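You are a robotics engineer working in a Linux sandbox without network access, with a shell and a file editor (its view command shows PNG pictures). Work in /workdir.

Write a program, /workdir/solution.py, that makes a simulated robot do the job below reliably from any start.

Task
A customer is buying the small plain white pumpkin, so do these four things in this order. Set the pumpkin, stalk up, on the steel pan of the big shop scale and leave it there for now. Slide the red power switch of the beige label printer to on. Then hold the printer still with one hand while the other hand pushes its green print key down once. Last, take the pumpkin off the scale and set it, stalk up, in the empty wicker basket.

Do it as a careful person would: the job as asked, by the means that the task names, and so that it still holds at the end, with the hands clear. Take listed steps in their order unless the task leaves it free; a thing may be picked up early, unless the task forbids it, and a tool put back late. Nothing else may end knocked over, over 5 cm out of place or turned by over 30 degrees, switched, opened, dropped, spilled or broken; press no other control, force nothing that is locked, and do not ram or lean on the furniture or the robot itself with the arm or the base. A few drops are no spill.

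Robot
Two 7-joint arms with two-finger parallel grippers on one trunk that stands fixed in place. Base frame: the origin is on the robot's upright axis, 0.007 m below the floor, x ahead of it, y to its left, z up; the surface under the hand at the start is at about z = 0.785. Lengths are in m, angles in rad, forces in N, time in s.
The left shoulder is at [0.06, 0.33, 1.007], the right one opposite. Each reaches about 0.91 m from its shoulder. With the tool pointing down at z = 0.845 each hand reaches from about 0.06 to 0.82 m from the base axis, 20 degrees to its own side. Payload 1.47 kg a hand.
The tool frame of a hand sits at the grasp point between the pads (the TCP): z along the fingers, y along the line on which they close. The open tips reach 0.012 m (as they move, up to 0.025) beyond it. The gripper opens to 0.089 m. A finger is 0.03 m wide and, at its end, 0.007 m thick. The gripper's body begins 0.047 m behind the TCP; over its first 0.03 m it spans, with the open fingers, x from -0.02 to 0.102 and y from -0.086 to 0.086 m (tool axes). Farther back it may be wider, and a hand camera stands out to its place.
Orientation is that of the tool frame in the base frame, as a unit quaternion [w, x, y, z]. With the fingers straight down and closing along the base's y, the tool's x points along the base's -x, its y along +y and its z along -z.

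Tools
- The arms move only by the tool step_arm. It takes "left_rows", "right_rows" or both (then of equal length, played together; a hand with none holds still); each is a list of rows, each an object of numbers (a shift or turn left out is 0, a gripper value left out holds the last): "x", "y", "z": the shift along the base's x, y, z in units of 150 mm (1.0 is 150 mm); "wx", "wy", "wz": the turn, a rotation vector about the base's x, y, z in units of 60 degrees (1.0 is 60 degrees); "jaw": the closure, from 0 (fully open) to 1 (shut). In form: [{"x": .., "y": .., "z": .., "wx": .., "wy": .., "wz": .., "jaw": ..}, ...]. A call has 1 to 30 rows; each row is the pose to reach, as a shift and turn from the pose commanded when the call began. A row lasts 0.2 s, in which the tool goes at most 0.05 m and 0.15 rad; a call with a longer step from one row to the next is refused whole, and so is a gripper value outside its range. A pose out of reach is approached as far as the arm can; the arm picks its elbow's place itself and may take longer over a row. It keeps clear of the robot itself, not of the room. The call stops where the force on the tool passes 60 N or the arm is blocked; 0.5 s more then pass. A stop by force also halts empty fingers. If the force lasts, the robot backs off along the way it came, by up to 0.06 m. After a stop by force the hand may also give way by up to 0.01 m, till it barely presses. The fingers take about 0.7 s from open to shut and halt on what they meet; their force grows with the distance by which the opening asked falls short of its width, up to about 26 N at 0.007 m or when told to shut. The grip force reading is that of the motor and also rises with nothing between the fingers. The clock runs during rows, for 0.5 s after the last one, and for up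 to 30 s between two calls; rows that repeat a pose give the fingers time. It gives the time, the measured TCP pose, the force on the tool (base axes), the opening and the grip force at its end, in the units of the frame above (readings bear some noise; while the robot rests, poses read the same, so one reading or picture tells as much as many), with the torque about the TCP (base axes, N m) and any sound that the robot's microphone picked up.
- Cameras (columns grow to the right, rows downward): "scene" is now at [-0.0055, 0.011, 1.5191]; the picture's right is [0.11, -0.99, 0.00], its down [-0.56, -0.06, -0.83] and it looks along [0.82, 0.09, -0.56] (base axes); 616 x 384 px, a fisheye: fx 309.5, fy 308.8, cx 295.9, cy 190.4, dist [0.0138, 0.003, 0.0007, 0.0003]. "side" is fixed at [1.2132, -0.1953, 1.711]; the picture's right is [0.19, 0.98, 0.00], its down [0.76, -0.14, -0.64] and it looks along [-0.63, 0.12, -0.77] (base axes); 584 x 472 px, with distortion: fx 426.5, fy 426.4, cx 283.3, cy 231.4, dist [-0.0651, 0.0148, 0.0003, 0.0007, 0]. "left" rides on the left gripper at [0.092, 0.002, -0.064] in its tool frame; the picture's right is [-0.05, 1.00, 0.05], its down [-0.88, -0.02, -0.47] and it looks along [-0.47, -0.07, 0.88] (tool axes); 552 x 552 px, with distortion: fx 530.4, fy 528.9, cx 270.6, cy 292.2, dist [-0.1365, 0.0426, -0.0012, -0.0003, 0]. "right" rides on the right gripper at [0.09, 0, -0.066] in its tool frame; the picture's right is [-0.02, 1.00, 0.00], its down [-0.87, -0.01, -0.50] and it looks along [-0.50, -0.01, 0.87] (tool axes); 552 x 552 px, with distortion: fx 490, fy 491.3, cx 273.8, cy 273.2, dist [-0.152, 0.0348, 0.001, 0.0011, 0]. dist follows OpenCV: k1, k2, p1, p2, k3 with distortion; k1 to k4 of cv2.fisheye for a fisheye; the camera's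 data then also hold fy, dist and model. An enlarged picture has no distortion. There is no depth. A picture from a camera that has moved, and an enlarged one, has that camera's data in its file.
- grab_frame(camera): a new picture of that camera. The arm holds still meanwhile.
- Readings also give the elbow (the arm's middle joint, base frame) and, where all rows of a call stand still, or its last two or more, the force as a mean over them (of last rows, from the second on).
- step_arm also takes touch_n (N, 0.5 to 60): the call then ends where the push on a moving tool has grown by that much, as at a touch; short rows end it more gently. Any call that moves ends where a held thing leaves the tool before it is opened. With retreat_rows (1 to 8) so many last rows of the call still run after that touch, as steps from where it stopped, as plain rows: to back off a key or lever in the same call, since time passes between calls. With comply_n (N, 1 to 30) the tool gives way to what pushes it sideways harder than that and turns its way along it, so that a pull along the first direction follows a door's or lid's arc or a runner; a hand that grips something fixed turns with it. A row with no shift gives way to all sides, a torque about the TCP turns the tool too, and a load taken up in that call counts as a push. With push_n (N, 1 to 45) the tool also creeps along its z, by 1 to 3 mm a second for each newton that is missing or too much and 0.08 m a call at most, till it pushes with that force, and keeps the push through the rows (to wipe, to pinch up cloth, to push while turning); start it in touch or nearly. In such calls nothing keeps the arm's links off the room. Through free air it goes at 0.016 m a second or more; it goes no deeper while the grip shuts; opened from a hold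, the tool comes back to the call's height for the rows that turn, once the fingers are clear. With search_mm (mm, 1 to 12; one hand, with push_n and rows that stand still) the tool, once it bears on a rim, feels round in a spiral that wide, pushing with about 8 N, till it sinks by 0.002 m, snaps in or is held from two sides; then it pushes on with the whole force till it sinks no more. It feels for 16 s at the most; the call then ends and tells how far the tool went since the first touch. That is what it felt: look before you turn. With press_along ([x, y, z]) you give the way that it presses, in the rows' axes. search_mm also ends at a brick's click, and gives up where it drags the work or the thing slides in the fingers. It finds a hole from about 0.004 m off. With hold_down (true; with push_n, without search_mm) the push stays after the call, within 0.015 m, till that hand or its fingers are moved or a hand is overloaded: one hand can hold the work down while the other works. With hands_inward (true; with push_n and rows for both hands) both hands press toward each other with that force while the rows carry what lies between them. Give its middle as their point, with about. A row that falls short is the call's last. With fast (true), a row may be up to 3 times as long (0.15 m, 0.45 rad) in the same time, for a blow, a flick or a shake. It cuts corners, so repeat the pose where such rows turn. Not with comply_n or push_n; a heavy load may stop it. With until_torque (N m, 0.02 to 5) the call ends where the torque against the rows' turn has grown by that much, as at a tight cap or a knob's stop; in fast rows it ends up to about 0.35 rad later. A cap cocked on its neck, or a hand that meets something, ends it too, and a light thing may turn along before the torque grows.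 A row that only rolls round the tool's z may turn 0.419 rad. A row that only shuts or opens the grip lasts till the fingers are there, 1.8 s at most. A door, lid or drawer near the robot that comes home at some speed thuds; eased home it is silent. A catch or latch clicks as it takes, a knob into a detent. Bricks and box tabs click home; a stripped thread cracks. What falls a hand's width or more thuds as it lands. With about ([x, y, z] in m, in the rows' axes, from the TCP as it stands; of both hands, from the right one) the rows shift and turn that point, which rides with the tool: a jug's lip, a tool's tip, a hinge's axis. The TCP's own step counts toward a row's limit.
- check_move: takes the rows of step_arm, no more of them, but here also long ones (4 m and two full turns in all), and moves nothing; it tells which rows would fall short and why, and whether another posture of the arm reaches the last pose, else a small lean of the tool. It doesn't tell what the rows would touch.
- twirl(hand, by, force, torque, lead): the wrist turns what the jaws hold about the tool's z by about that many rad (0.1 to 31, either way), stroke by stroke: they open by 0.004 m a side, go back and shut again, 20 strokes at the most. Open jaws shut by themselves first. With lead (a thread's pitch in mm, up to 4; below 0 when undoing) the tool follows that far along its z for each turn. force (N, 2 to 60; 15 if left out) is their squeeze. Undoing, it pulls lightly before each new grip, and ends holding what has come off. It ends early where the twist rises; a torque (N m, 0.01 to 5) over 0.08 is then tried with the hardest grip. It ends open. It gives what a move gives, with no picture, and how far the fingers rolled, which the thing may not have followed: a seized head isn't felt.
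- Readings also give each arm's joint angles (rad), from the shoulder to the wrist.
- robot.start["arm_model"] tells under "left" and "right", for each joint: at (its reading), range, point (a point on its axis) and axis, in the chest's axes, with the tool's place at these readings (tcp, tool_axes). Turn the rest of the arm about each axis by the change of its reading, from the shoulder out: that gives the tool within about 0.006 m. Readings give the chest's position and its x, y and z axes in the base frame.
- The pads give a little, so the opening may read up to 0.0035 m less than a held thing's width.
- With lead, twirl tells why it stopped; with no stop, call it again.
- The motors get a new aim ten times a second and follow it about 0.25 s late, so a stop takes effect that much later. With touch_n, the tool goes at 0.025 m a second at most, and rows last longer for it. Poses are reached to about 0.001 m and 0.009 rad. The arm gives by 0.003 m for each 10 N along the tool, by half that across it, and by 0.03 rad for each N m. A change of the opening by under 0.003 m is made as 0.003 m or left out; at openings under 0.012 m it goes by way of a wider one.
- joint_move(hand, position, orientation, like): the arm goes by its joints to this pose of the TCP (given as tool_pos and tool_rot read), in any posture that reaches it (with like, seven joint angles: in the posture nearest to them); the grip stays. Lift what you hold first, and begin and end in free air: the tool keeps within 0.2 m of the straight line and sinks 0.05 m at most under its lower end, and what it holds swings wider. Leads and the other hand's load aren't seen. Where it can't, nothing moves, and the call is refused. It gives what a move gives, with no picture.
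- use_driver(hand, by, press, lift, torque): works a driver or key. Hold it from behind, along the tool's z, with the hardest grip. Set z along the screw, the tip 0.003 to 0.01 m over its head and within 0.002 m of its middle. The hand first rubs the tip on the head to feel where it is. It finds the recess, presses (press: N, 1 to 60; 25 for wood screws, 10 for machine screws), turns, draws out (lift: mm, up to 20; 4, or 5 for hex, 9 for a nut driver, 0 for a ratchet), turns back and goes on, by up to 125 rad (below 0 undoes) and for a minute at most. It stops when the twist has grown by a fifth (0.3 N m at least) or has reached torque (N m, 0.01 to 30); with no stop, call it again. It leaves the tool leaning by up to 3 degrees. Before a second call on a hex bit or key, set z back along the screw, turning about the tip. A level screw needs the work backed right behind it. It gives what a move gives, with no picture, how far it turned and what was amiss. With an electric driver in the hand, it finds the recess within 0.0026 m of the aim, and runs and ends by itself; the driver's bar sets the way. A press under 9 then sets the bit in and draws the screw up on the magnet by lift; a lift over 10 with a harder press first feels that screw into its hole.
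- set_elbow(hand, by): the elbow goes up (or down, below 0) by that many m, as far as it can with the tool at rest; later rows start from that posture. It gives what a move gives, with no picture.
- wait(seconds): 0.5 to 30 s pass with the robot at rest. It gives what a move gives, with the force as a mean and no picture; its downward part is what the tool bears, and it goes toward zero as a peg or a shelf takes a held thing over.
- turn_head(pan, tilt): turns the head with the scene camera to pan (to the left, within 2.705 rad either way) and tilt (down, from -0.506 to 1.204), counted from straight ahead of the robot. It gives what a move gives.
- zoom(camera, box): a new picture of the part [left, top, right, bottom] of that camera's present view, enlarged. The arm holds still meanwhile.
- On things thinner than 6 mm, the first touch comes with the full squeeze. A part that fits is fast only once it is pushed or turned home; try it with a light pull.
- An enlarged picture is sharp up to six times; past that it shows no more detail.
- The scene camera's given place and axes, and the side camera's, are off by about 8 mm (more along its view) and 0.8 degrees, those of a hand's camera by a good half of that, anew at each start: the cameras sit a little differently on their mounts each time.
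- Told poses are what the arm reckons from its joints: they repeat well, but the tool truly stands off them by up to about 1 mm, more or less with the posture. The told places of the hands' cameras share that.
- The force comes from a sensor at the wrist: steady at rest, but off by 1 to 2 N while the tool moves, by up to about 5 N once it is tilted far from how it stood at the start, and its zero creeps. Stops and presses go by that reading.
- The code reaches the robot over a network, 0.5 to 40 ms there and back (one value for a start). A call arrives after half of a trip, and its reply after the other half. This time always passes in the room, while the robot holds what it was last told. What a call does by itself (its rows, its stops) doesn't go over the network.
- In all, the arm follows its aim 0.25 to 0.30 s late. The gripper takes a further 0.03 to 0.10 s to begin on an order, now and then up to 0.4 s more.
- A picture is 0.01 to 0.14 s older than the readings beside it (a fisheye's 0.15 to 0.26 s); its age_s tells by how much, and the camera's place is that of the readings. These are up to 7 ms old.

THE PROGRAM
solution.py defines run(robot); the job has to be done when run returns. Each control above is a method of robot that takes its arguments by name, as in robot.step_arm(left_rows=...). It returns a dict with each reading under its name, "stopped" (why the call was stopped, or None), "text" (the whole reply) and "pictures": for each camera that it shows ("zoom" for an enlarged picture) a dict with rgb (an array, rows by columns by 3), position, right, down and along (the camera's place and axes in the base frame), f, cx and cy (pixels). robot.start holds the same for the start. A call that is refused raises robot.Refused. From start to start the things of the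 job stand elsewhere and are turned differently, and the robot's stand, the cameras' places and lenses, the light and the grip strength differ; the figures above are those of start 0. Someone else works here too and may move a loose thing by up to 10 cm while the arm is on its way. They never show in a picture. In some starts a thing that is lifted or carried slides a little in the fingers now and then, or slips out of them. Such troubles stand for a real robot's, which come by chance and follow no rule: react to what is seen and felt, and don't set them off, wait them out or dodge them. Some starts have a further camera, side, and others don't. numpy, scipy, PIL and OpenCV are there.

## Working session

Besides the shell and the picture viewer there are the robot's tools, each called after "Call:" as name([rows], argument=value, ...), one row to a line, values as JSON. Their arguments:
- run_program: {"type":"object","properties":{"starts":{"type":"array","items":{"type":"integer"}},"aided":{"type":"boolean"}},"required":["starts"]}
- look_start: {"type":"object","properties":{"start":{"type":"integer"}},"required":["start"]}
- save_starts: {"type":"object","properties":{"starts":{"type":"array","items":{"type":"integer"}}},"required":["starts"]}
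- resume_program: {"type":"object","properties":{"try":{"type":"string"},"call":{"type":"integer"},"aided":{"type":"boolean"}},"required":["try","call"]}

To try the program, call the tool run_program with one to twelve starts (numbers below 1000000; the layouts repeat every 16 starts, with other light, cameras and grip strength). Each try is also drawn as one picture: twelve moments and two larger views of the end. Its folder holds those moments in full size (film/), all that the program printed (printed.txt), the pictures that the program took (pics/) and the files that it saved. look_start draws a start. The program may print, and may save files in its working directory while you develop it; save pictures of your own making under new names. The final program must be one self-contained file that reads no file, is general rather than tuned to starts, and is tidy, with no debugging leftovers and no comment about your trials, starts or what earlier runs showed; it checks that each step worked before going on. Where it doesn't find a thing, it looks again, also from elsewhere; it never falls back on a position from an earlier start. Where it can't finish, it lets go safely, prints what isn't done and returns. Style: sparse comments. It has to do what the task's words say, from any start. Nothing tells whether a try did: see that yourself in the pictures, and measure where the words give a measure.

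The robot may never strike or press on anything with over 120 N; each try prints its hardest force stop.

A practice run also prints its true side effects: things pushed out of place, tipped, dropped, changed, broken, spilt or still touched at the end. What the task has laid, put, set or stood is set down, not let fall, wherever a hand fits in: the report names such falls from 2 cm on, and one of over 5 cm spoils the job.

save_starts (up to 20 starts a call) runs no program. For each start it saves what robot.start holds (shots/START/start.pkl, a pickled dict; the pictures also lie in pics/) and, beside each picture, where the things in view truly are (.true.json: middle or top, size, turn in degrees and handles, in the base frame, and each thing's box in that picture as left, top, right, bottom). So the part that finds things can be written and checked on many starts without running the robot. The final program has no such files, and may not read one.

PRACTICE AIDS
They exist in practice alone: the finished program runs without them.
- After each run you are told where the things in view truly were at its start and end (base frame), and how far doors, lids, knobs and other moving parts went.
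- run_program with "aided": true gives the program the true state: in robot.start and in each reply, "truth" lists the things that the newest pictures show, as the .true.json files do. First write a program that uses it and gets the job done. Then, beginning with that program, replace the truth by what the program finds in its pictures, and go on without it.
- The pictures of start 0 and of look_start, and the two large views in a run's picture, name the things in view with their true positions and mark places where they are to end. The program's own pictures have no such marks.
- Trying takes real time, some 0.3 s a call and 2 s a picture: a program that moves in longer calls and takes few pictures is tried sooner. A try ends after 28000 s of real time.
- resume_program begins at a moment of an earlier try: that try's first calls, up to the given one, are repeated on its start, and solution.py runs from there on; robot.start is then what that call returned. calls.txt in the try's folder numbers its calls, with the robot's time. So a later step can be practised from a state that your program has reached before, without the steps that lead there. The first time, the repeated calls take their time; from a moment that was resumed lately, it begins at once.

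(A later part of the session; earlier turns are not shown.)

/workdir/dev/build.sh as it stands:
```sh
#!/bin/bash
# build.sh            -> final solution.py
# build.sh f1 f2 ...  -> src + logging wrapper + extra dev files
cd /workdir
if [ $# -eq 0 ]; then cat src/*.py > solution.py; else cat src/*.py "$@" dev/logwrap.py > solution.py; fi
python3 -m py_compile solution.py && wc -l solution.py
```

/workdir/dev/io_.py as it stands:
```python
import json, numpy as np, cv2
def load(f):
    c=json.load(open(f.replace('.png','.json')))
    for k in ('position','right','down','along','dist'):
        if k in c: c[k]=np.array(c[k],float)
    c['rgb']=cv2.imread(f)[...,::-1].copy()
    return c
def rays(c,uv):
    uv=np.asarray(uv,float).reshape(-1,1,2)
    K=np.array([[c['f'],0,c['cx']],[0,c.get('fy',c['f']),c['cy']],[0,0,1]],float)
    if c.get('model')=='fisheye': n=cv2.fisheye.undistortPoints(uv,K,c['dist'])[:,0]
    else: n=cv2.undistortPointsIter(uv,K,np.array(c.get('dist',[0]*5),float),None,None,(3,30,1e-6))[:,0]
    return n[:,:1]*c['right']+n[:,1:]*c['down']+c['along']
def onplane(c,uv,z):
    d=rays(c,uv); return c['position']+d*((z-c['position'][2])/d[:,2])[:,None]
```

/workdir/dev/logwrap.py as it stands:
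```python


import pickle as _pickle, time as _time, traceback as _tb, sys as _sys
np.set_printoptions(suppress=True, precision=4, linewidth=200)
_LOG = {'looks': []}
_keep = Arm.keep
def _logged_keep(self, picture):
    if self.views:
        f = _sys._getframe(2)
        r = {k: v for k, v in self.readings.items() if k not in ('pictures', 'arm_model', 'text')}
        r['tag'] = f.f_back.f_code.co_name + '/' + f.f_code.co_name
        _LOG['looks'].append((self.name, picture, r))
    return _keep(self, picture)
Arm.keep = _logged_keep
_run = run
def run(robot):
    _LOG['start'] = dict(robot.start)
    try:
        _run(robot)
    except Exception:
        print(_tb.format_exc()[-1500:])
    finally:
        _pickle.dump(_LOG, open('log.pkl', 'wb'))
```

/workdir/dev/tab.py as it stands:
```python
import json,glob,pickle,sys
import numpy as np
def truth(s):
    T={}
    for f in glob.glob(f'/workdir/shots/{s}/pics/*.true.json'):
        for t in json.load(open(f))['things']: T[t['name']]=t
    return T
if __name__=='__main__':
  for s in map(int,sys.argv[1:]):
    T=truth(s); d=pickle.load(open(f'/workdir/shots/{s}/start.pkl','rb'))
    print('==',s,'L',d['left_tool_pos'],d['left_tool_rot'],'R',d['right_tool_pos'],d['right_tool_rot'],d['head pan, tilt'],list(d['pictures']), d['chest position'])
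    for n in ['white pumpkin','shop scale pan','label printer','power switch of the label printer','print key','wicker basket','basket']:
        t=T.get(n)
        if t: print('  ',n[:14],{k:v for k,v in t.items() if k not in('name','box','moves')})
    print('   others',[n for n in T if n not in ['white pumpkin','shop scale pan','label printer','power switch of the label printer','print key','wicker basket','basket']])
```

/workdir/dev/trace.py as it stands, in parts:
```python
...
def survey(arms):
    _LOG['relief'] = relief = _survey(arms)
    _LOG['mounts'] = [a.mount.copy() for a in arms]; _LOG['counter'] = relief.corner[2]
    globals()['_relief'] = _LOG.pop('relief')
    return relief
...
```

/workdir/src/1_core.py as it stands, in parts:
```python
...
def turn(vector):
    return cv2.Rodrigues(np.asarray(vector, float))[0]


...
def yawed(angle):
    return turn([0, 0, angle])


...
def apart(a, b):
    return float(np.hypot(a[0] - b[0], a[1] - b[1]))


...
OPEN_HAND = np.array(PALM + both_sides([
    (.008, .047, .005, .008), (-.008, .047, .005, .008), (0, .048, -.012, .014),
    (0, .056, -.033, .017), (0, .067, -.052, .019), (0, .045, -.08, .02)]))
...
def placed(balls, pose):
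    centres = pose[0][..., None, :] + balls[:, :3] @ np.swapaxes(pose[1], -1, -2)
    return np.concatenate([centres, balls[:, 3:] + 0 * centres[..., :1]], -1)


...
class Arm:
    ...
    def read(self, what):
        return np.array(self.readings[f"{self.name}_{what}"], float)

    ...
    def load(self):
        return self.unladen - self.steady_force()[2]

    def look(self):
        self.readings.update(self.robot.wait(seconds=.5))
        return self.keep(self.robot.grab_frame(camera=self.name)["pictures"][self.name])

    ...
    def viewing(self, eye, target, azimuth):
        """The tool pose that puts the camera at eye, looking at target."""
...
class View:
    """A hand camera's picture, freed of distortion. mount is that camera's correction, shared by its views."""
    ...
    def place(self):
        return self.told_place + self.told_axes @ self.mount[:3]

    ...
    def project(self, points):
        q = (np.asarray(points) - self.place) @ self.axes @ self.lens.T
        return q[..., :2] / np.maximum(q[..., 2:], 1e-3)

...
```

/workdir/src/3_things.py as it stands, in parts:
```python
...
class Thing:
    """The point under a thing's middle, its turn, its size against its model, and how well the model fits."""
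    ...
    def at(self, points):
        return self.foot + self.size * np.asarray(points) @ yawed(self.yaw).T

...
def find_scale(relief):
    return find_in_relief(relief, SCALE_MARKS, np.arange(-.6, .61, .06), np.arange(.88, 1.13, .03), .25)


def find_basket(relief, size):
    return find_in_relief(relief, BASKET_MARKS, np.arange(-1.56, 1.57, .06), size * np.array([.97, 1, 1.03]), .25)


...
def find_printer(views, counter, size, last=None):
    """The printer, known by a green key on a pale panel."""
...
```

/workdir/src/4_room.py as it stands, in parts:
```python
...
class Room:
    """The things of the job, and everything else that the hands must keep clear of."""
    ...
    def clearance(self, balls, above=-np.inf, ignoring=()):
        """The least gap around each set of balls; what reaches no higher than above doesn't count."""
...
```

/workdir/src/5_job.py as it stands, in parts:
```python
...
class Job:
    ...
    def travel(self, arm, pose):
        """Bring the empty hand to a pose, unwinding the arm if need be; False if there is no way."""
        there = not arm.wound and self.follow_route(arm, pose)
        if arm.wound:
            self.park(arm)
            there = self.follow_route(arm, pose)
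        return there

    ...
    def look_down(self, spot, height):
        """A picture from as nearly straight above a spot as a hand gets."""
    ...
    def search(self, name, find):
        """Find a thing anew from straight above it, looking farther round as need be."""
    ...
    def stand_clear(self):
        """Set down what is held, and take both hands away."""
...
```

View /workdir/dev/m.png

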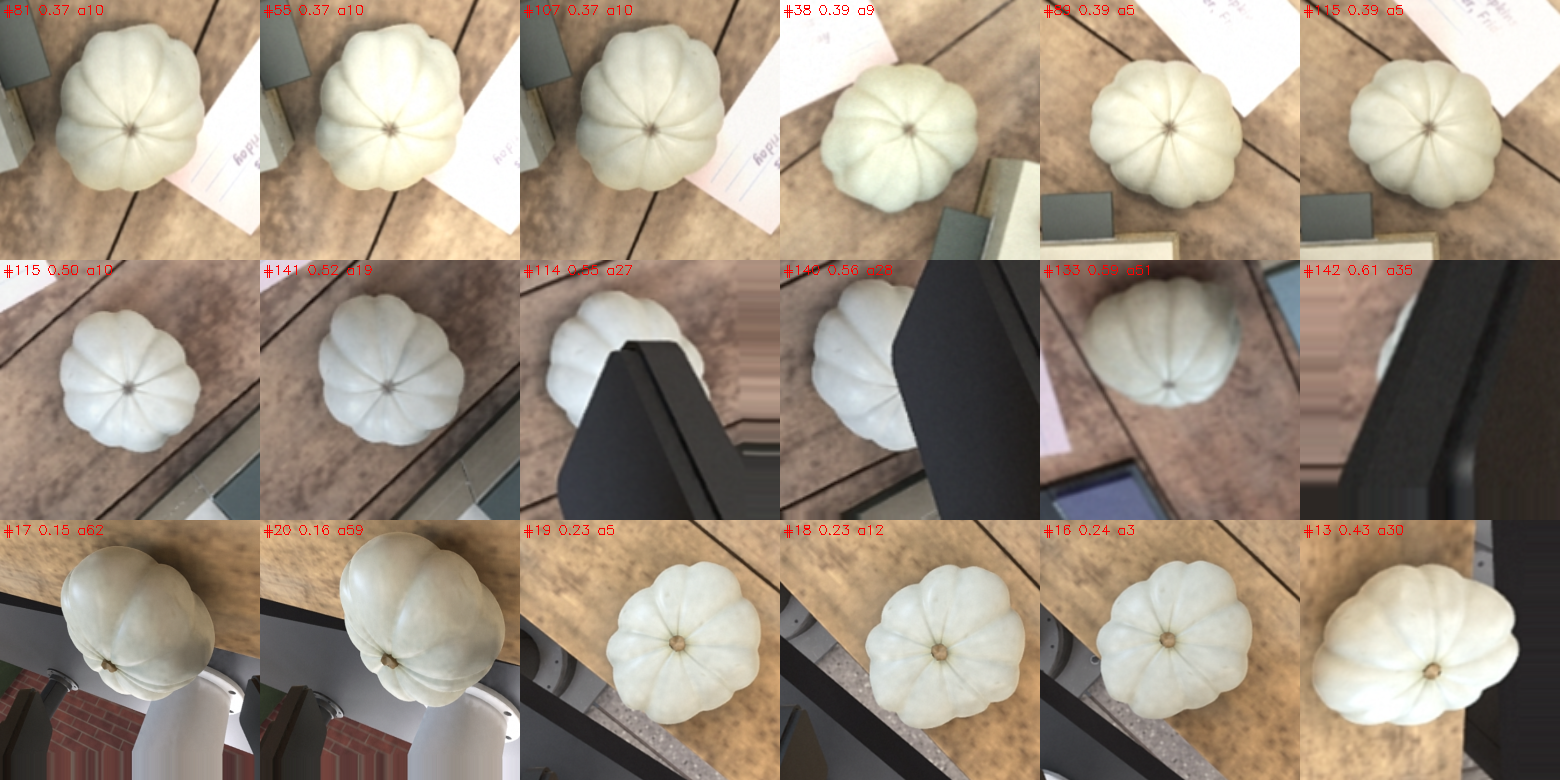

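```bash
cd /workdir && python3 - <<'E'
import json,glob
f=sorted(glob.glob('shots/14/pics/*scene*.true.json')+glob.glob('shots/14/*scene*.true.json'))[0]
d=json.load(open(f))
for t in (d if isinstance(d,list) else d.get('things',d)):
    print(json.dumps(t)[:330])
E
grep -n '' runs/019_start46/calls.txt | awk 'NR>395 && NR<400' | cut -c1-150; grep -n '402.5\|40[3-9]\.' runs/019_start46/calls.txt | cut -c1-150 | head; wc -l runs/019_start46/calls.txt
```

```text
{"name": "white pumpkin", "centre": [0.507, -0.325, 0.822], "size": [0.094, 0.105, 0.067], "yaw": 84.0, "tilt": 7, "foot_top_z": [0.782, 0.861], "box": [369, 242, 401, 278]}
{"name": "shop scale pan", "top": [0.797, -0.26, 0.898], "size": [0.307, 0.228], "yaw": -95.0}
{"name": "power switch of the label printer", "centre": [0.339, -0.156, 0.876], "handles": [[0.339, -0.156, 0.879]], "moves": "slides", "axis": [-0.55, 0.84, 0.0], "now": 0.0, "shut_open": [0.0, 0.017], "box": [340, 309, 348, 319]}
{"name": "label printer", "centre": [0.275, -0.143, 0.828], "size": [0.124, 0.206, 0.078], "yaw": 123.0, "tilt": 0, "foot_top_z": [0.789, 0.867], "box": [300, 303, 401, 399]}
{"name": "print key", "centre": [0.296, -0.092, 0.875], "handles": [[0.296, -0.092, 0.879]], "moves": "slides", "axis": [0.0, 0.0, -1.0], "now": -0.0, "shut_open": [0.0, 0.004], "box": [310, 326, 329, 344]}
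{"name": "basket", "top": [0.359, 0.291, 0.797], "size": [0.292, 0.199], "yaw": -95.0}
{"name": "flask cup", "centre": [0.514, -0.513, 1.029], "size": [0.076, 0.074, 0.069], "yaw": 91.0, "tilt": 0, "foot_top_z": [0.995, 1.064], "box": [443, 190, 476, 214]}
{"name": "lid of the label printer", "centre": [0.229, -0.173, 0.872], "handles": [[0.259, -0.153, 0.887]], "moves": "turns", "axis": [0.55, -0.84, 0.0], "pivot": [0.189, -0.199, 0.874], "now": -0.0, "shut_open": [0.0, 105.0], "box": [328, 323, 401, 391]}
{"name": "vacuum flask", "centre": [0.514, -0.513, 0.92], "size": [0.079, 0.079, 0.262], "yaw": 91.0, "tilt": 0, "foot_top_z": [0.789, 1.051], "box": [426, 202, 464, 265]}
{"name": "onion squash", "centre": [0.316, -0.504, 0.857], "size": [0.124, 0.127, 0.135], "yaw": -107.0, "tilt": 0, "foot_top_z": [0.789, 0.924], "box": [445, 270, 496, 323]}
{"name": "rubber stamp", "centre": [0.53, 0.172, 0.83], "size": [0.064, 0.033, 0.081], "yaw": -52.0, "tilt": 0, "foot_top_z": [0.789, 0.87], "handles": [[0.53, 0.172, 0.852]], "box": [198, 269, 218, 298]}
{"name": "wicker basket", "centre": [0.359, 0.291, 0.851], "size": [0.352, 0.259, 0.124], "yaw": -95.0, "tilt": 0, "foot_top_z": [0.789, 0.913], "box": [62, 262, 235, 403]}
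{"name": "ink pad", "centre": [0.54, 0.038, 0.796], "size": [0.114, 0.074, 0.014], "yaw": -59.0, "tilt": 0, "foot_top_z": [0.789, 0.804], "box": [231, 260, 279, 299]}
{"name": "shop scale tare button", "centre": [0.623, -0.308, 0.856], "handles": [[0.622, -0.308, 0.857]], "moves": "slides", "axis": [0.51, -0.04, -0.86], "now": -0.0, "shut_open": [0.0, 0.002]}
{"name": "lid of the ink pad", "centre": [0.605, 0.076, 0.791], "handles": [[0.636, 0.095, 0.795]], "moves": "turns", "axis": [-0.51, 0.86, 0.0], "pivot": [0.573, 0.057, 0.797], "now": 180.0, "shut_open": [0.0, 180.0], "box": [218, 246, 264, 282]}
{"name": "order card", "centre": [0.524, -0.102, 0.789], "size": [0.132, 0.079, 0.001], "yaw": -106.0, "tilt": 0, "foot_top_z": [0.789, 0.79], "box": [280, 265, 330, 289]}
396:396 641.6 s step_arm
397:397 642.4 s step_arm
398:398 643.4 s wait
399:399 643.4 s grab_frame
259:259 402.5 s step_arm
260:260 404.1 s step_arm
261:261 405.2 s step_arm
262:262 406.6 s step_arm
263:263 407.7 s step_arm
264:264 409.1 s step_arm
604 runs/019_start46/calls.txt
```

```bash
cd /workdir && ls dev; cat dev/exp_depth.py; cat dev/t21.py; grep -l 'ring.pkl' dev/*.py
```

```text
base.py
build.sh
crops.py
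ed.py
exp_depth.py
exp_grip.py
exp_wedge.py
hull9.npy
hull_local.npy
io_.py
logwrap.py
m.png
m_scene0.png
m_scene1.png
m_side0.png
m_side1.png
mk.py
mont.py
off.py
ringfix.pkl
show.py
slides.py
survey_run.py
t1.py
t10.py
t11.py
t12.py
t13.py
t14.py
t15.py
t16.py
t17.py
t18.py
t19.py
t2.py
t20.py
t21.py
t22.py
t3.py
t4.py
t5.py
t6.py
t7.py
t8.py
t9.py
tab.py
trace.py


def run(robot):
    job = Job(robot); job.look_around()
    for lean, (side, tilt) in itertools.product((0, 10, -10), ((1, 0), (1, 18), (1, 36), (-1, 18), (-1, 36), (1, -18))):
        pumpkin, _ = job.search('pumpkin', job.pumpkin_in)
        g = Grip(pumpkin.size, lean, side, tilt)
        c = handling_costs(job.room, job.arms, [g], [pumpkin])[:, 0, 0]
        if c.min() > 2.5: continue
        arm = job.arms[np.argmin(c)]
        job.park(job.other(arm)); pose = g.on(pumpkin)
        if not job.travel(arm, backed(pose, APPROACH)): continue
        arm.jaw(0); arm.unladen = arm.steady_force()[2]
        arm.move(backed(pose, .01), step=.005, touch_n=5)
        arm.move(backed(pose, -.025), step=.0012, touch_n=3)
        extra = (arm.pose[0] - pose[0]) @ pose[1][:, 2]; f = arm.read('force'); tq = arm.read('torque')
        low = (arm.pose[0] + OPEN_TIPS @ arm.pose[1].T)[:, 2].min() - pumpkin.foot[2]
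        w = arm.jaw(1); arm.look(); f2 = arm.read('force')
        print('RESULT', lean, side, tilt, 'extra %.1f tip height %.1f w/s %.4f' % (1000 * extra, 1000 * low, w / pumpkin.size), f @ pose[1], f2 @ pose[1])
        job.release(arm)
    job.stand_clear()
from off import *
from scipy.spatial import ConvexHull
H=np.load('hull_local.npy'); print(H.shape,H.min(0),H.max(0))
img=np.full((500,1500,3),255,np.uint8)
def draw(pts,k,c):
    for x,y in pts: cv2.circle(img,(int(250+500*k+x*4000),int(400-y*4000)),1,c,-1)
draw(H[:,[0,2]],0,(150,150,150)); draw(H[:,[1,2]],1,(150,150,150)); draw(H[:,:2]+[0,.035],2,(150,150,150))
for lean in (0,10,16,22,26,30):
  for side,tilt in ((1,0),(1,18),(-1,18)):
    g=Grip(1.0,lean,side,tilt); o=''
    for dz in (0,.003,.006,.009,.012,.016,.02):
        Q=(H-[0,0,dz]-g.offset)@g.rot; m=(abs(Q[:,0])<.014)&(Q[:,2]<.0115)
        hi,lo=Q[m][np.argmax(Q[m,1])],Q[m][np.argmin(Q[m,1])]
        if dz==0: o+='%s %s '%(np.int32(hi[[0,2]]*1000),np.int32(lo[[0,2]]*1000)); 
        o+=' %.1f'%(1000*(hi[1]-lo[1]))
    print(lean,side,tilt,o)
    if lean in(26,) and tilt==0:
        for s in(1,-1): draw((g.offset+np.array([(0,s*.0445,z) for z in np.linspace(-.03,.012,80)])@g.rot.T)[:,[0,2]],0,(0,0,255))
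cv2.imwrite('m.png',img)
dev/t2.py
```

```bash
cd /workdir && for r in 011_start6 013_start6 015_start14 018_start40 020_start37; do echo == $r; grep -n 'arm_model' runs/$r/solution.py | cut -c1-200; done; cat dev/t3.py dev/t4.py | head -70; cat dev/exp_wedge.py | head -30
```

```text
== 011_start6
182:        self.chain = Chain(readings["arm_model"][name], np.array(readings["chest position"]))
1231:        r = {k: v for k, v in self.readings.items() if k not in ('pictures', 'arm_model', 'text')}
== 013_start6
== 015_start14
185:        self.chain = Chain(readings["arm_model"][name], np.array(readings["chest position"]))
1236:    rd = dict(robot.start); rd['arm_model'] = {'left': {'at': [0.6079, -0.16022, 0.05882, 1.65998, 0.00942, 1.64201, -2.4747], 'range': [[-3.05433, 3.05433], [-2.02458, 2.05949], [-3.05433, 3.054
1258:        r = {k: v for k, v in self.readings.items() if k not in ('pictures', 'arm_model', 'text')}
== 018_start40
== 020_start37
185:        self.chain = Chain(readings["arm_model"][name], np.array(readings["chest position"]))
1379:        r = {k: v for k, v in self.readings.items() if k not in ('pictures', 'arm_model', 'text')}
from io_ import *
from base import *
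from scipy import ndimage as ndi
cams=pickle.load(open('ringfix.pkl','rb'))
c0=np.array([0.409,-0.144,0.84])
S=[];ims=[]
for c in cams:
    u,v=project(c,c0)[0]; d=np.linalg.norm(c0-c['position']); r=c['f']/d
    yy,xx=np.mgrid[:552,:552]; rr=np.hypot(xx-u,yy-v)/r
    m=np.full((552,552),cv2.GC_BGD,np.uint8); m[rr<0.066]=cv2.GC_PR_BGD; m[rr<0.045]=cv2.GC_PR_FGD; m[rr<0.03]=cv2.GC_FGD
    cv2.grabCut(c['rgb'],m,None,np.zeros((1,65)),np.zeros((1,65)),4,cv2.GC_INIT_WITH_MASK)
    m=(m&1).astype(np.uint8); m=cv2.morphologyEx(m,cv2.MORPH_OPEN,cv2.getStructuringElement(2,(15,15)))
    l,_=ndi.label(m); m=ndi.binary_fill_holes(l==l[int(v),int(u)])
    S.append((ndi.distance_transform_edt(m)-ndi.distance_transform_edt(~m))/r)
    im=c['rgb'].copy(); cv2.drawContours(im,cv2.findContours(m.astype(np.uint8),0,1)[0],-1,(255,0,0),1)
    ims.append(cv2.getRectSubPix(im,(310,310),(u,v)))
cv2.imwrite('m.png',np.vstack([np.hstack(ims[i:i+6]) for i in range(0,24,6)])[...,::-1])
g=np.mgrid[-0.062:0.062:0.001,-0.062:0.062:0.001,-0.0335:0.04:0.001]; sh=g.shape[1:]
P=g.reshape(3,-1).T+c0
idx=np.arange(len(P)); bad=np.zeros(len(P),int)
for c,s in zip(cams,S):
    uv=np.concatenate([project(c,P[idx[k:k+100000]]) for k in range(0,len(idx),100000)])
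    v=ndi.map_coordinates(s,uv[:,::-1].T,order=1,mode='nearest')
    bad[idx]+=(v<0)*1+(v<-0.002)
    idx=idx[bad[idx]<2]
V=(bad<2).reshape(sh)
Q=P[(V&~ndi.binary_erosion(V)).ravel()]
np.save('hull9.npy',Q)
print('vol',V.sum()*1e-3,'cm3 com',P[V.ravel()].mean(0),Q.min(0),Q.max(0))
print('az  ',*['%6d'%e for e in range(-40,41,10)])
for a in range(-60,61,5):
    row=[]
    for e in range(-40,41,10):
        u=rz(np.radians(a))@[np.cos(np.radians(e)),0,np.sin(np.radians(e))]
        row.append(np.ptp(Q@u)*1000+0.5)
    print('%4d'%a,*['%6.1f'%x for x in row])
from base import *
Q=np.load('hull9.npy')-[0.409,-0.144,0.8061]
Q=Q@rz(np.radians(-2))   # x = +n
im=np.full((520,1860,3),255,np.uint8)
S=5000
def dr(P,ox,oy,col):
    for a,b in P: cv2.circle(im,(int(ox+a*S),int(oy-b*S)),1,col,-1)
for o,col in ((-0.02,(255,0,0)),(0,(0,0,0)),(0.02,(0,0,255))):
    P=Q[abs(Q[:,1]-o)<0.015][:,[0,2]]
    h=cv2.convexHull(P.astype(np.float32))[:,0]
    cv2.polylines(im,[np.int32(np.c_[310+h[:,0]*S,450-h[:,1]*S])],True,col,1)
for z in range(0,80,10): cv2.line(im,(0,450-z*5),(1240,450-z*5),(200,200,200)); cv2.putText(im,str(z),(2,448-z*5),0,0.4,(0,0,0))
h=cv2.convexHull(Q[:,[1,2]].astype(np.float32))[:,0]
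cv2.polylines(im,[np.int32(np.c_[930+h[:,0]*S,450-h[:,1]*S])],True,(0,0,0),1)
S=4300
for q in Q[np.argsort(Q[:,2])]:
    v=int(np.clip((q[2]-0.02)/0.055*255,0,255)); col=cv2.applyColorMap(np.uint8([[v]]),cv2.COLORMAP_JET)[0,0]
    cv2.circle(im,(int(1550+q[0]*S),int(260-q[1]*S)),3,tuple(map(int,col)),-1)
cv2.imwrite('m.png',im)
for z in np.arange(0.01,0.07,0.004):
    print('%.3f'%z,*['| %6.1f %6.1f'%tuple(1000*f(Q[(abs(Q[:,1]-o)<0.015)&(abs(Q[:,2]-z)<0.001),0]) for f in (np.min,np.max)) for o in (-0.02,-0.01,0,0.01,0.02)])


def run(robot):
    rd = dict(robot.start); rd['arm_model'] = {'left': {'at': [0.6079, -0.16022, 0.05882, 1.65998, 0.00942, 1.64201, -2.4747], 'range': [[-3.05433, 3.05433], [-2.02458, 2.05949], [-3.05433, 3.05433], [-0.05236, 3.15905], [-3.05433, 3.05433], [-1.65806, 3.10669], [-3.05433, 3.05433]], 'point': [[0.06, 0.33, 0.0], [0.06, 0.33, 0.0], [0.0216, 0.3567, 0.2893], [0.0624, 0.3246, 0.2976], [0.3261, 0.1161, 0.3991], [0.3261, 0.1161, 0.3991], [0.3858, 0.0692, 0.3021]], 'axis': [[0.0, 0.0, -1.0], [0.5712, 0.8208, 0.0], [0.1309, -0.0911, -0.9872], [0.6179, 0.7862, 0.0094], [-0.7839, 0.6169, -0.0706], [0.6184, 0.7858, 0.0], [0.0004, -0.0003, 1.0]], 'slides': [False, False, False, False, False, False, False], 'tcp': [0.3857, 0.0692, 0.1523], 'tool_axes': [[-1.0, -0.0002, 0.0004], [-0.0002, 1.0, 0.0003], [-0.0004, 0.0003, -1.0]]}, 'right': {'at': [1.07722, -0.78627, -0.54629, 2.03174, -0.38729, 1.80031, -2.56267], 'range': [[-3.05433, 3.05433], [-2.02458, 2.05949], [-3.05433, 3.05433], [-0.05236, 3.15905], [-3.05433, 3.05433], [-1.65806, 3.10669], [-3.05433, 3.05433]], 'point': [[0.06, -0.33, 0.0], [0.06, -0.33, 0.0], [-0.0382, -0.5126, 0.207], [0.0008, -0.4976, 0.2388], [0.2823, -0.3485, 0.3865], [0.2823, -0.3485, 0.3865], [0.3459, -0.3069, 0.2895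]], 'axis': [[0.0, 0.0, 1.0], [-0.8806, 0.4738, 0.0], [-0.3353, -0.6232, 0.7065], [-0.5786, 0.728, 0.3676], [0.815, 0.533, 0.2273], [-0.5473, 0.837, -0.0002], [0.0, -0.0003, -1.0]], 'slides': [False, False, False, False, False, False, False], 'tcp': [0.3459, -0.307, 0.1397], 'tool_axes': [[-1.0, -0.0001, 0.0], [-0.0001, 1.0, -0.0003], [0.0, -0.0003, -1.0]]}}
    rd['pictures'] = robot.grab_frame(camera='right')['pictures']
    arm = Arm(robot, 'right', rd)
    print(arm.steady_force(), arm.read('width'))
    p0 = arm.pose
    for k in range(5):
        p, rot = arm.pose
        poses = [(p - rot[:, 2] * .0007 * (i + 1), turn(rot[:, 1] * a) @ rot) for i, a in enumerate((.12, -.12, .12, -.12, 0))]
        arm.move(*poses, turn_step=.08)
        f = arm.steady_force(); print(k, (arm.pose[0] - p0[0]) @ rot, f, arm.read('width'))
        if f[2] < -1.8:
            arm.shift(-.006 * UP, step=.0012, touch_n=2)
    arm.move(backed(arm.pose, .008)); print(arm.steady_force(), arm.read('width'))
```

```bash
cd /workdir && python3 - <<'E'
import re
s=open('dev/exp_wedge.py').read()
m=re.search(r"rd\['arm_model'\] = (.*)\n",s)[1]
open('dev/resume.py','w').write('''

_init = Job.__init__
def _resumed(self, robot):
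    if 'arm_model' not in robot.start:
        robot.start.update(robot.wait(seconds=.5))
        robot.start['arm_model'] = %s
        robot.start['pictures'] = {n: robot.grab_frame(camera=n)['pictures'][n] for n in ('left', 'right')}
    _init(self, robot)
Job.__init__ = _resumed
'''%m)
E
cat > dev/exp_ring.py <<'E'


def run(robot):
    job = Job(robot)
    print([t for t in robot.grab_frame(camera='scene').get('truth', []) if 'pumpkin' in str(t.get('name'))])
    relief = survey(job.arms)
    counter, scale = relief.corner[2], find_scale(relief)
    printer = find_printer(relief.views, counter, scale.size); basket = find_basket(relief, printer.size)
    pumpkin = Thing(np.array([.426, -.118, counter]), 0, 1.03)
    job.room = Room(relief, scale=scale, basket=basket, printer=printer, pumpkin=pumpkin); job.things = job.room.things
    job.look_down(pumpkin.foot, .27)
    arm = job.arms[0]; c = pumpkin.at([0, 0, .033])
    for el, n in ((.45, 14), (.9, 8)):
        for a in np.linspace(-2.5, 2.5, n):
            eye = c + .24 * (yawed(a + .5) @ [np.cos(el), 0, np.sin(el)])
            pose = arm.viewing(eye, c, a + .5)
            gap = job.room.clearance(placed(OPEN_HAND, pose))
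            ok = gap > .02 and job.travel(arm, pose)
            print(el, round(a, 1), round(gap, 3), ok, end='; ')
            if ok: arm.look()
    job.stand_clear()
E
dev/build.sh dev/trace.py dev/resume.py dev/exp_ring.py
```

```text
1406 solution.py
```

Call:
resume_program(try="019_start46", call=264, aided=true)

```text
start 46: the program ran to its end; ended at 409 s after 0 calls; force stops 0; side effects: white tipped; white was dropped, not set down; picture: runs/022_start46/film.png
truly, at the start (base frame, m): white pumpkin middle [0.507, -0.325, 0.822], turned 84.0 degrees; shop scale pan top [0.797, -0.26, 0.898], turned -95.0 degrees; power switch of the label printer middle [0.339, -0.156, 0.876], slid to 0.0 (shut 0.0, open 0.017); label printer middle [0.275, -0.143, 0.828], turned 123.0 degrees; print key middle [0.296, -0.092, 0.875], slid to -0.0 (shut 0.0, open 0.004); basket top [0.359, 0.291, 0.797], turned -95.0 degrees; rubber stamp middle [0.53, 0.172, 0.83], turned -52.0 degrees; ink pad middle [0.54, 0.038, 0.796], turned -59.0 degrees; lid of the label printer middle [0.229, -0.173, 0.872], turned to -0.0 degrees (shut 0.0, open 105.0); lid of the ink pad middle [0.605, 0.076, 0.791], turned to 180.0 degrees (shut 0.0, open 180.0); flask cup middle [0.514, -0.513, 1.029], turned 91.0 degrees; wicker basket middle [0.359, 0.291, 0.851], turned -95.0 degrees; order card middle [0.524, -0.102, 0.789], turned -106.0 degrees; full label roll middle [0.699, 0.064, 0.82], turned -50.0 degrees; sponge middle [0.596, 0.252, 0.806]
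truly, at the end (base frame, m): white pumpkin middle [0.426, -0.118, 0.821], turned -8.0 degrees; shop scale pan top [0.797, -0.26, 0.898], turned -95.0 degrees; power switch of the label printer middle [0.329, -0.143, 0.876], slid to 0.0166 (shut 0.0, open 0.017); label printer middle [0.274, -0.143, 0.828], turned 123.0 degrees; print key middle [0.296, -0.092, 0.875], slid to -0.0 (shut 0.0, open 0.004); basket top [0.359, 0.291, 0.797], turned -95.0 degrees; full label roll middle [0.699, 0.064, 0.82], turned -50.0 degrees; order card middle [0.517, -0.101, 0.79], turned -106.0 degrees; ink pad middle [0.54, 0.038, 0.796], turned -59.0 degrees; lid of the ink pad middle [0.605, 0.076, 0.791], turned to 180.0 degrees (shut 0.0, open 180.0); shop scale middle [0.776, -0.258, 1.007], turned -95.0 degrees; shop scale tare button middle [0.623, -0.308, 0.856], slid to -0.0 (shut 0.0, open 0.002); rubber stamp middle [0.53, 0.172, 0.83], turned -52.0 degrees; funnel middle [0.915, 0.083, 0.854], turned -146.0 degrees; sponge middle [0.596, 0.252, 0.806]; price ticket middle [0.653, -0.43, 0.789], turned -15.0 degrees
truly, parts that move: power switch of the label printer slides from 0 (shut) to 17 (open) mm: 0 at the start, 0 to 16.6 on the way, 16.6 at the end; print key slides from 0 (shut) to 4 (open) mm: -0 at the start, -0 to 4.1 on the way, -0 at the end; lid of the label printer turns from 0 (shut) to 105 (open) degrees: -0 at the start, -0 to -0 on the way, -0 at the end; lid of the ink pad turns from 0 (shut) to 180 (open) degrees: 180 at the start, 180 to 180 on the way, 180 at the end; shop scale tare button slides from 0 (shut) to 2 (open) mm: -0 at the start, -0 to -0 on the way, -0 at the end
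Traceback (most recent call last):
  File "solution.py", line 1402, in run
    _run(robot)
    ~~~~^^^^^^^
  File "solution.py", line 1366, in run
    job = Job(robot)
  File "solution.py", line 1361, in _resumed
    _init(self, robot)
    ~~~~~^^^^^^^^^^^^^
  File "solution.py", line 950, in __init__
    self.arms = [Arm(robot, name, self.readings) for name in ("right", "left")]
                 ~~~^^^^^^^^^^^^^^^^^^^^^^^^^^^^
  File "solution.py", line 189, in __init__
    first = self.keep(readings["pictures"][name])
                      ~~~~~~~~~~~~~~~~~~~~^^^^^^
KeyError: 'right'
```

```bash
cd /workdir && python3 - <<'E'
s=open('dev/resume.py').read()
s=s.replace("if 'arm_model' not in robot.start:","if robot.start['clock'] > 0:")
import re
s=re.sub(r"        robot.start\['arm_model'\] = .*\n","",s)
open('dev/resume.py','w').write(s); print(s)
E
dev/build.sh dev/trace.py dev/resume.py dev/exp_ring.py
```

```text
_init = Job.__init__
def _resumed(self, robot):
    if robot.start['clock'] > 0:
        robot.start.update(robot.wait(seconds=.5))
        robot.start['pictures'] = {n: robot.grab_frame(camera=n)['pictures'][n] for n in ('left', 'right')}
    _init(self, robot)
Job.__init__ = _resumed

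1405 solution.py
```

Call:
resume_program(try="019_start46", call=264, aided=true)

```text
start 46: the program ran to its end; ended at 663 s after 179 calls; force stops 0; side effects: white tipped; white was dropped, not set down; picture: runs/023_start46/film.png
truly, at the start (base frame, m): white pumpkin middle [0.507, -0.325, 0.822], turned 84.0 degrees; shop scale pan top [0.797, -0.26, 0.898], turned -95.0 degrees; power switch of the label printer middle [0.339, -0.156, 0.876], slid to 0.0 (shut 0.0, open 0.017); label printer middle [0.275, -0.143, 0.828], turned 123.0 degrees; print key middle [0.296, -0.092, 0.875], slid to -0.0 (shut 0.0, open 0.004); basket top [0.359, 0.291, 0.797], turned -95.0 degrees; rubber stamp middle [0.53, 0.172, 0.83], turned -52.0 degrees; ink pad middle [0.54, 0.038, 0.796], turned -59.0 degrees; lid of the label printer middle [0.229, -0.173, 0.872], turned to -0.0 degrees (shut 0.0, open 105.0); lid of the ink pad middle [0.605, 0.076, 0.791], turned to 180.0 degrees (shut 0.0, open 180.0); flask cup middle [0.514, -0.513, 1.029], turned 91.0 degrees; wicker basket middle [0.359, 0.291, 0.851], turned -95.0 degrees; order card middle [0.524, -0.102, 0.789], turned -106.0 degrees; full label roll middle [0.699, 0.064, 0.82], turned -50.0 degrees; sponge middle [0.596, 0.252, 0.806]
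truly, at the end (base frame, m): white pumpkin middle [0.426, -0.118, 0.821], turned -8.0 degrees; shop scale pan top [0.797, -0.26, 0.898], turned -95.0 degrees; power switch of the label printer middle [0.329, -0.143, 0.876], slid to 0.0166 (shut 0.0, open 0.017); label printer middle [0.274, -0.143, 0.828], turned 123.0 degrees; print key middle [0.296, -0.092, 0.875], slid to -0.0 (shut 0.0, open 0.004); basket top [0.359, 0.291, 0.797], turned -95.0 degrees; flask cup middle [0.514, -0.513, 1.029], turned 91.0 degrees; vacuum flask middle [0.514, -0.513, 0.92], turned 91.0 degrees; onion squash middle [0.316, -0.505, 0.857], turned -107.0 degrees
truly, parts that move: power switch of the label printer slides from 0 (shut) to 17 (open) mm: 0 at the start, 0 to 16.6 on the way, 16.6 at the end; print key slides from 0 (shut) to 4 (open) mm: -0 at the start, -0 to -0 on the way, -0 at the end; lid of the label printer turns from 0 (shut) to 105 (open) degrees: -0 at the start, -0 to -0 on the way, -0 at the end; lid of the ink pad turns from 0 (shut) to 180 (open) degrees: 180 at the start, 180 to 180 on the way, 180 at the end; shop scale tare button slides from 0 (shut) to 2 (open) mm: -0 at the start, -0 to -0 on the way, -0 at the end
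[{'name': 'white pumpkin', 'centre': [0.426, -0.118, 0.821], 'size': [0.094, 0.105, 0.067], 'yaw': -8.0, 'tilt': 171, 'foot_top_z': [0.777, 0.865]}]
0.45 -2.5 0.042 True; 0.45 -2.1 0.071 True; 0.45 -1.7 0.073 True; 0.45 -1.3 0.041 True; 0.45 -1.0 0.022 True; 0.45 -0.6 0.012 False; 0.45 -0.2 0.04 True; 0.45 0.2 0.07 True; 0.45 0.6 0.036 True; 0.45 1.0 -0.011 False; 0.45 1.3 -0.007 False; 0.45 1.7 0.035 True; 0.45 2.1 0.034 True; 0.45 2.5 0.03 True; 0.9 -2.5 0.068 True; 0.9 -1.8 0.083 True; 0.9 -1.1 0.094 True; 0.9 -0.4 0.092 True; 0.9 0.4 0.094 True; 0.9 1.1 0.092 True; 0.9 1.8 0.071 True; 0.9 2.5 0.068 True;
```

```bash
cd /workdir/dev && cat > t23.py <<'E'
from off import *
L=pickle.load(open('../runs/023_start46/log.pkl','rb')); z=L['counter']; print(z)
V=[View(p,L['mounts'][n=='left']) for n,p,r in L['looks'][18:]]
c0=np.array([.426,-.118,z+.033]); S=[]; ims=[]
for v in V:
    u,w=v.project(c0); d=np.linalg.norm(c0-v.place); r=v.lens[0,0]/d
    yy,xx=np.mgrid[:600,:600]; rr=np.hypot(xx-u,yy-w)/r
    m=np.full((600,600),cv2.GC_BGD,np.uint8); m[rr<0.064]=cv2.GC_PR_BGD; m[rr<0.045]=cv2.GC_PR_FGD; m[rr<0.033]=cv2.GC_FGD
    cv2.grabCut(v.rgb,m,None,np.zeros((1,65)),np.zeros((1,65)),4,cv2.GC_INIT_WITH_MASK)
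    m=(m&1).astype(np.uint8); m=cv2.morphologyEx(m,cv2.MORPH_OPEN,cv2.getStructuringElement(2,(25,25)))
    l,_=ndimage.label(m); m=ndimage.binary_fill_holes(l==l[int(w),int(u)])
    S.append((ndimage.distance_transform_edt(m)-ndimage.distance_transform_edt(~m))/r)
    im=v.rgb.copy(); cv2.drawContours(im,cv2.findContours(m.astype(np.uint8),0,1)[0],-1,(255,0,0),1)
    ims.append(cv2.getRectSubPix(im,(280,280),(u,w)))
ims+=[ims[0]*0]*(-len(ims)%5)
cv2.imwrite('m.png',np.vstack([np.hstack(ims[i:i+5]) for i in range(0,len(ims),5)])[...,::-1])
g=np.mgrid[-0.062:0.062:0.001,-0.062:0.062:0.001,-0.0325:0.045:0.001]; sh=g.shape[1:]
P=g.reshape(3,-1).T+c0
idx=np.arange(len(P)); bad=np.zeros(len(P),int)
for v,s in zip(V,S):
    x=ndimage.map_coordinates(s,v.project(P[idx])[:,::-1].T,order=1,mode='nearest')
    bad[idx]+=(x<0)*1
    idx=idx[bad[idx]<2]
W=(bad<2).reshape(sh)
Q=P[(W&~ndimage.binary_erosion(W)).ravel()]
np.save('hull_down.npy',Q); print(W.sum()*1e-3,P[W.ravel()].mean(0),Q.min(0),Q.max(0))
E
python3 t23.py
```

```text
0.7893557813747443
367.995 [ 0.4253 -0.1139  0.8208] [ 0.379  -0.168   0.7899] [ 0.472  -0.062   0.8599]
```

View /workdir/dev/m.png

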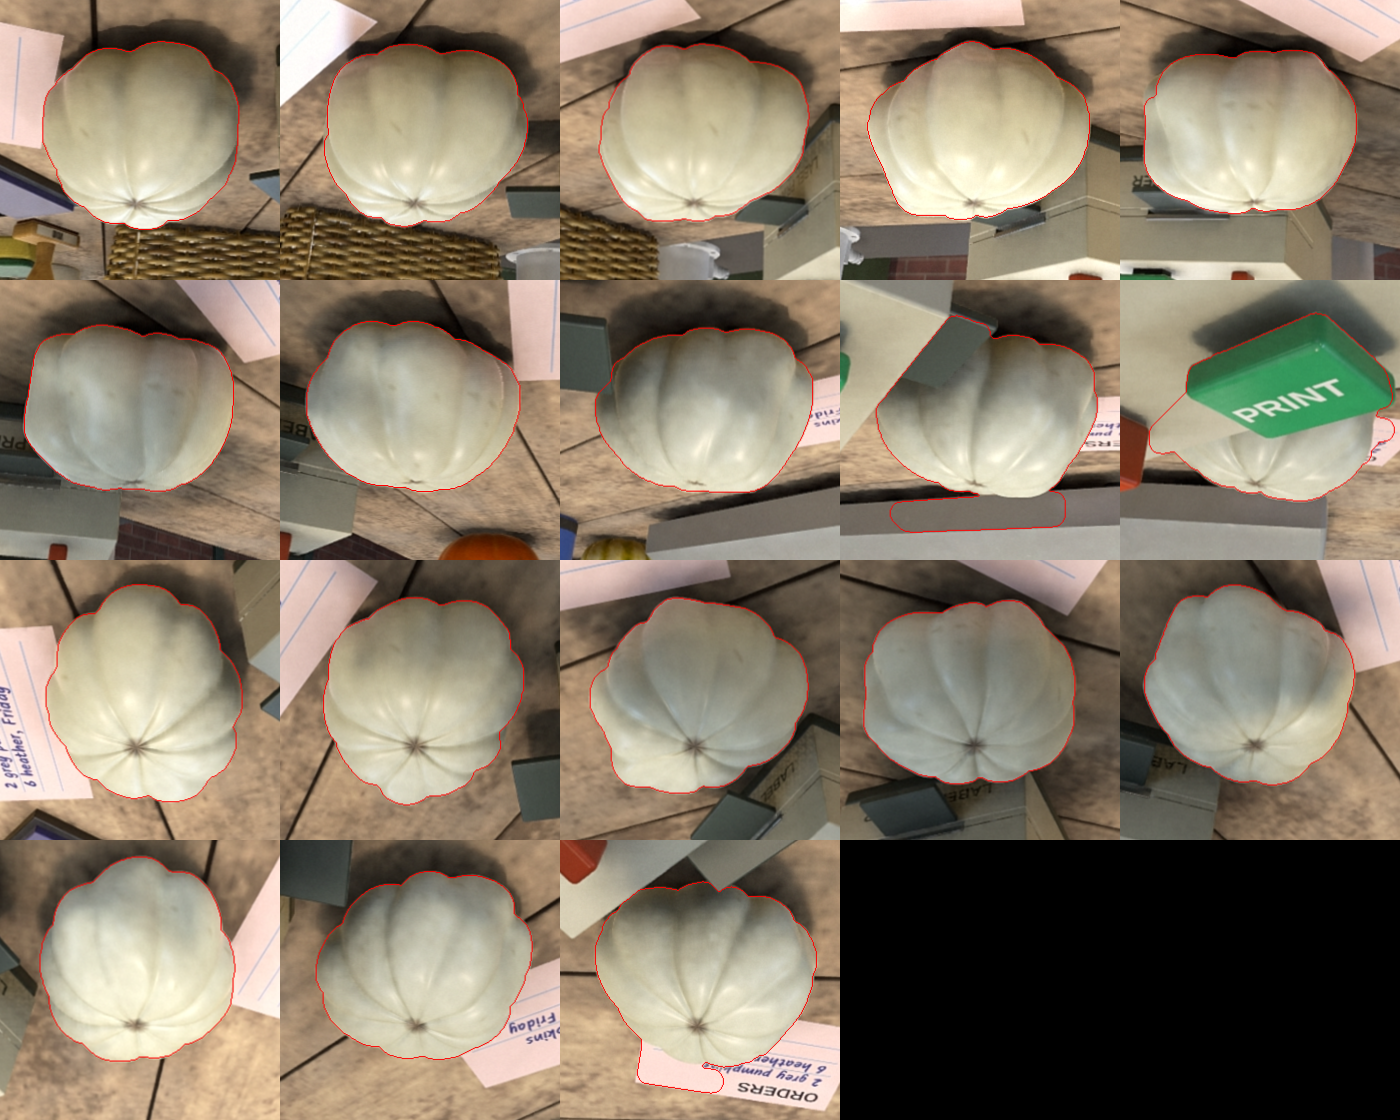

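```bash
cd /workdir/dev && cat > t24.py <<'E'
from off import *
import off
H=np.load('hull_local.npy'); Q=np.load('hull_down.npy'); s=1.031; z=.78936
L=pickle.load(open('../runs/023_start46/log.pkl','rb'))
V=[View(p,L['mounts'][n=='left']) for n,p,r in L['looks']]
print([ (i,round(apart(v.place,(.426,-.118)),2),round(v.place[2]-z,2)) for i,v in enumerate(V)][14:21])
A=H[(H[:,2]>.012)&(H[:,2]<.064)][::7]; tree=cKDTree(Q)
c=np.array([0,.002,.035]); best=[]
for yaw in np.arange(0,6.28,.4):
    R=yawed(yaw)@turn([0,np.pi,0]); t=np.array([.4253,-.1139,z+.032])
    for it in range(60):
        P=(A-c)*s@R.T+t; d,i=tree.query(P); m=(P[:,2]>z+.012)&(d<max(.002,np.percentile(d,85)))
        a=(A[m]-c)*s; b=Q[i[m]]; R=Rotation.align_vectors(b-b.mean(0),a-a.mean(0))[0].as_matrix(); t=b.mean(0)-R@a.mean(0)
    best.append((d[m].mean(),yaw,R,t))
best.sort(key=lambda b:b[0])
for b in best[:4]: print(b[0],b[1],np.degrees(np.arccos(b[2][2,2])),b[2][2],b[3])
_,_,R,t=best[0]
print(R); origin=t-s*R@c; print('origin',origin,(origin[2]-z)/s)
np.savez('down_pose.npz',R=R,origin=origin)
E
python3 t24.py
```

```text
[(14, 0.18, np.float64(0.42)), (15, 0.62, np.float64(0.42)), (16, 0.01, np.float64(0.27)), (17, 0.22, np.float64(0.13)), (18, 0.22, np.float64(0.14)), (19, 0.22, np.float64(0.13)), (20, 0.22, np.float64(0.14))]
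0.0007945366877006008 0.0 174.9178447321523 [-0.0496  0.0734 -0.9961] [ 0.4246 -0.115   0.8174]
0.0011755304531186114 0.4 177.6084260509745 [-0.01    0.0405 -0.9991] [ 0.425  -0.1143  0.8174]
0.001457516441487817 3.6 174.67957997385653 [-0.0925  0.0067 -0.9957] [ 0.4249 -0.1144  0.8179]
0.001515265615013088 6.0 177.1917680896475 [-0.0488  0.0038 -0.9988] [ 0.4249 -0.1149  0.8169]
[[-0.9947 -0.0941  0.0426]
 [-0.0906  0.9929  0.0777]
 [-0.0496  0.0734 -0.9961]]
origin [ 0.4232 -0.1199  0.8532] 0.06188805270686999
```

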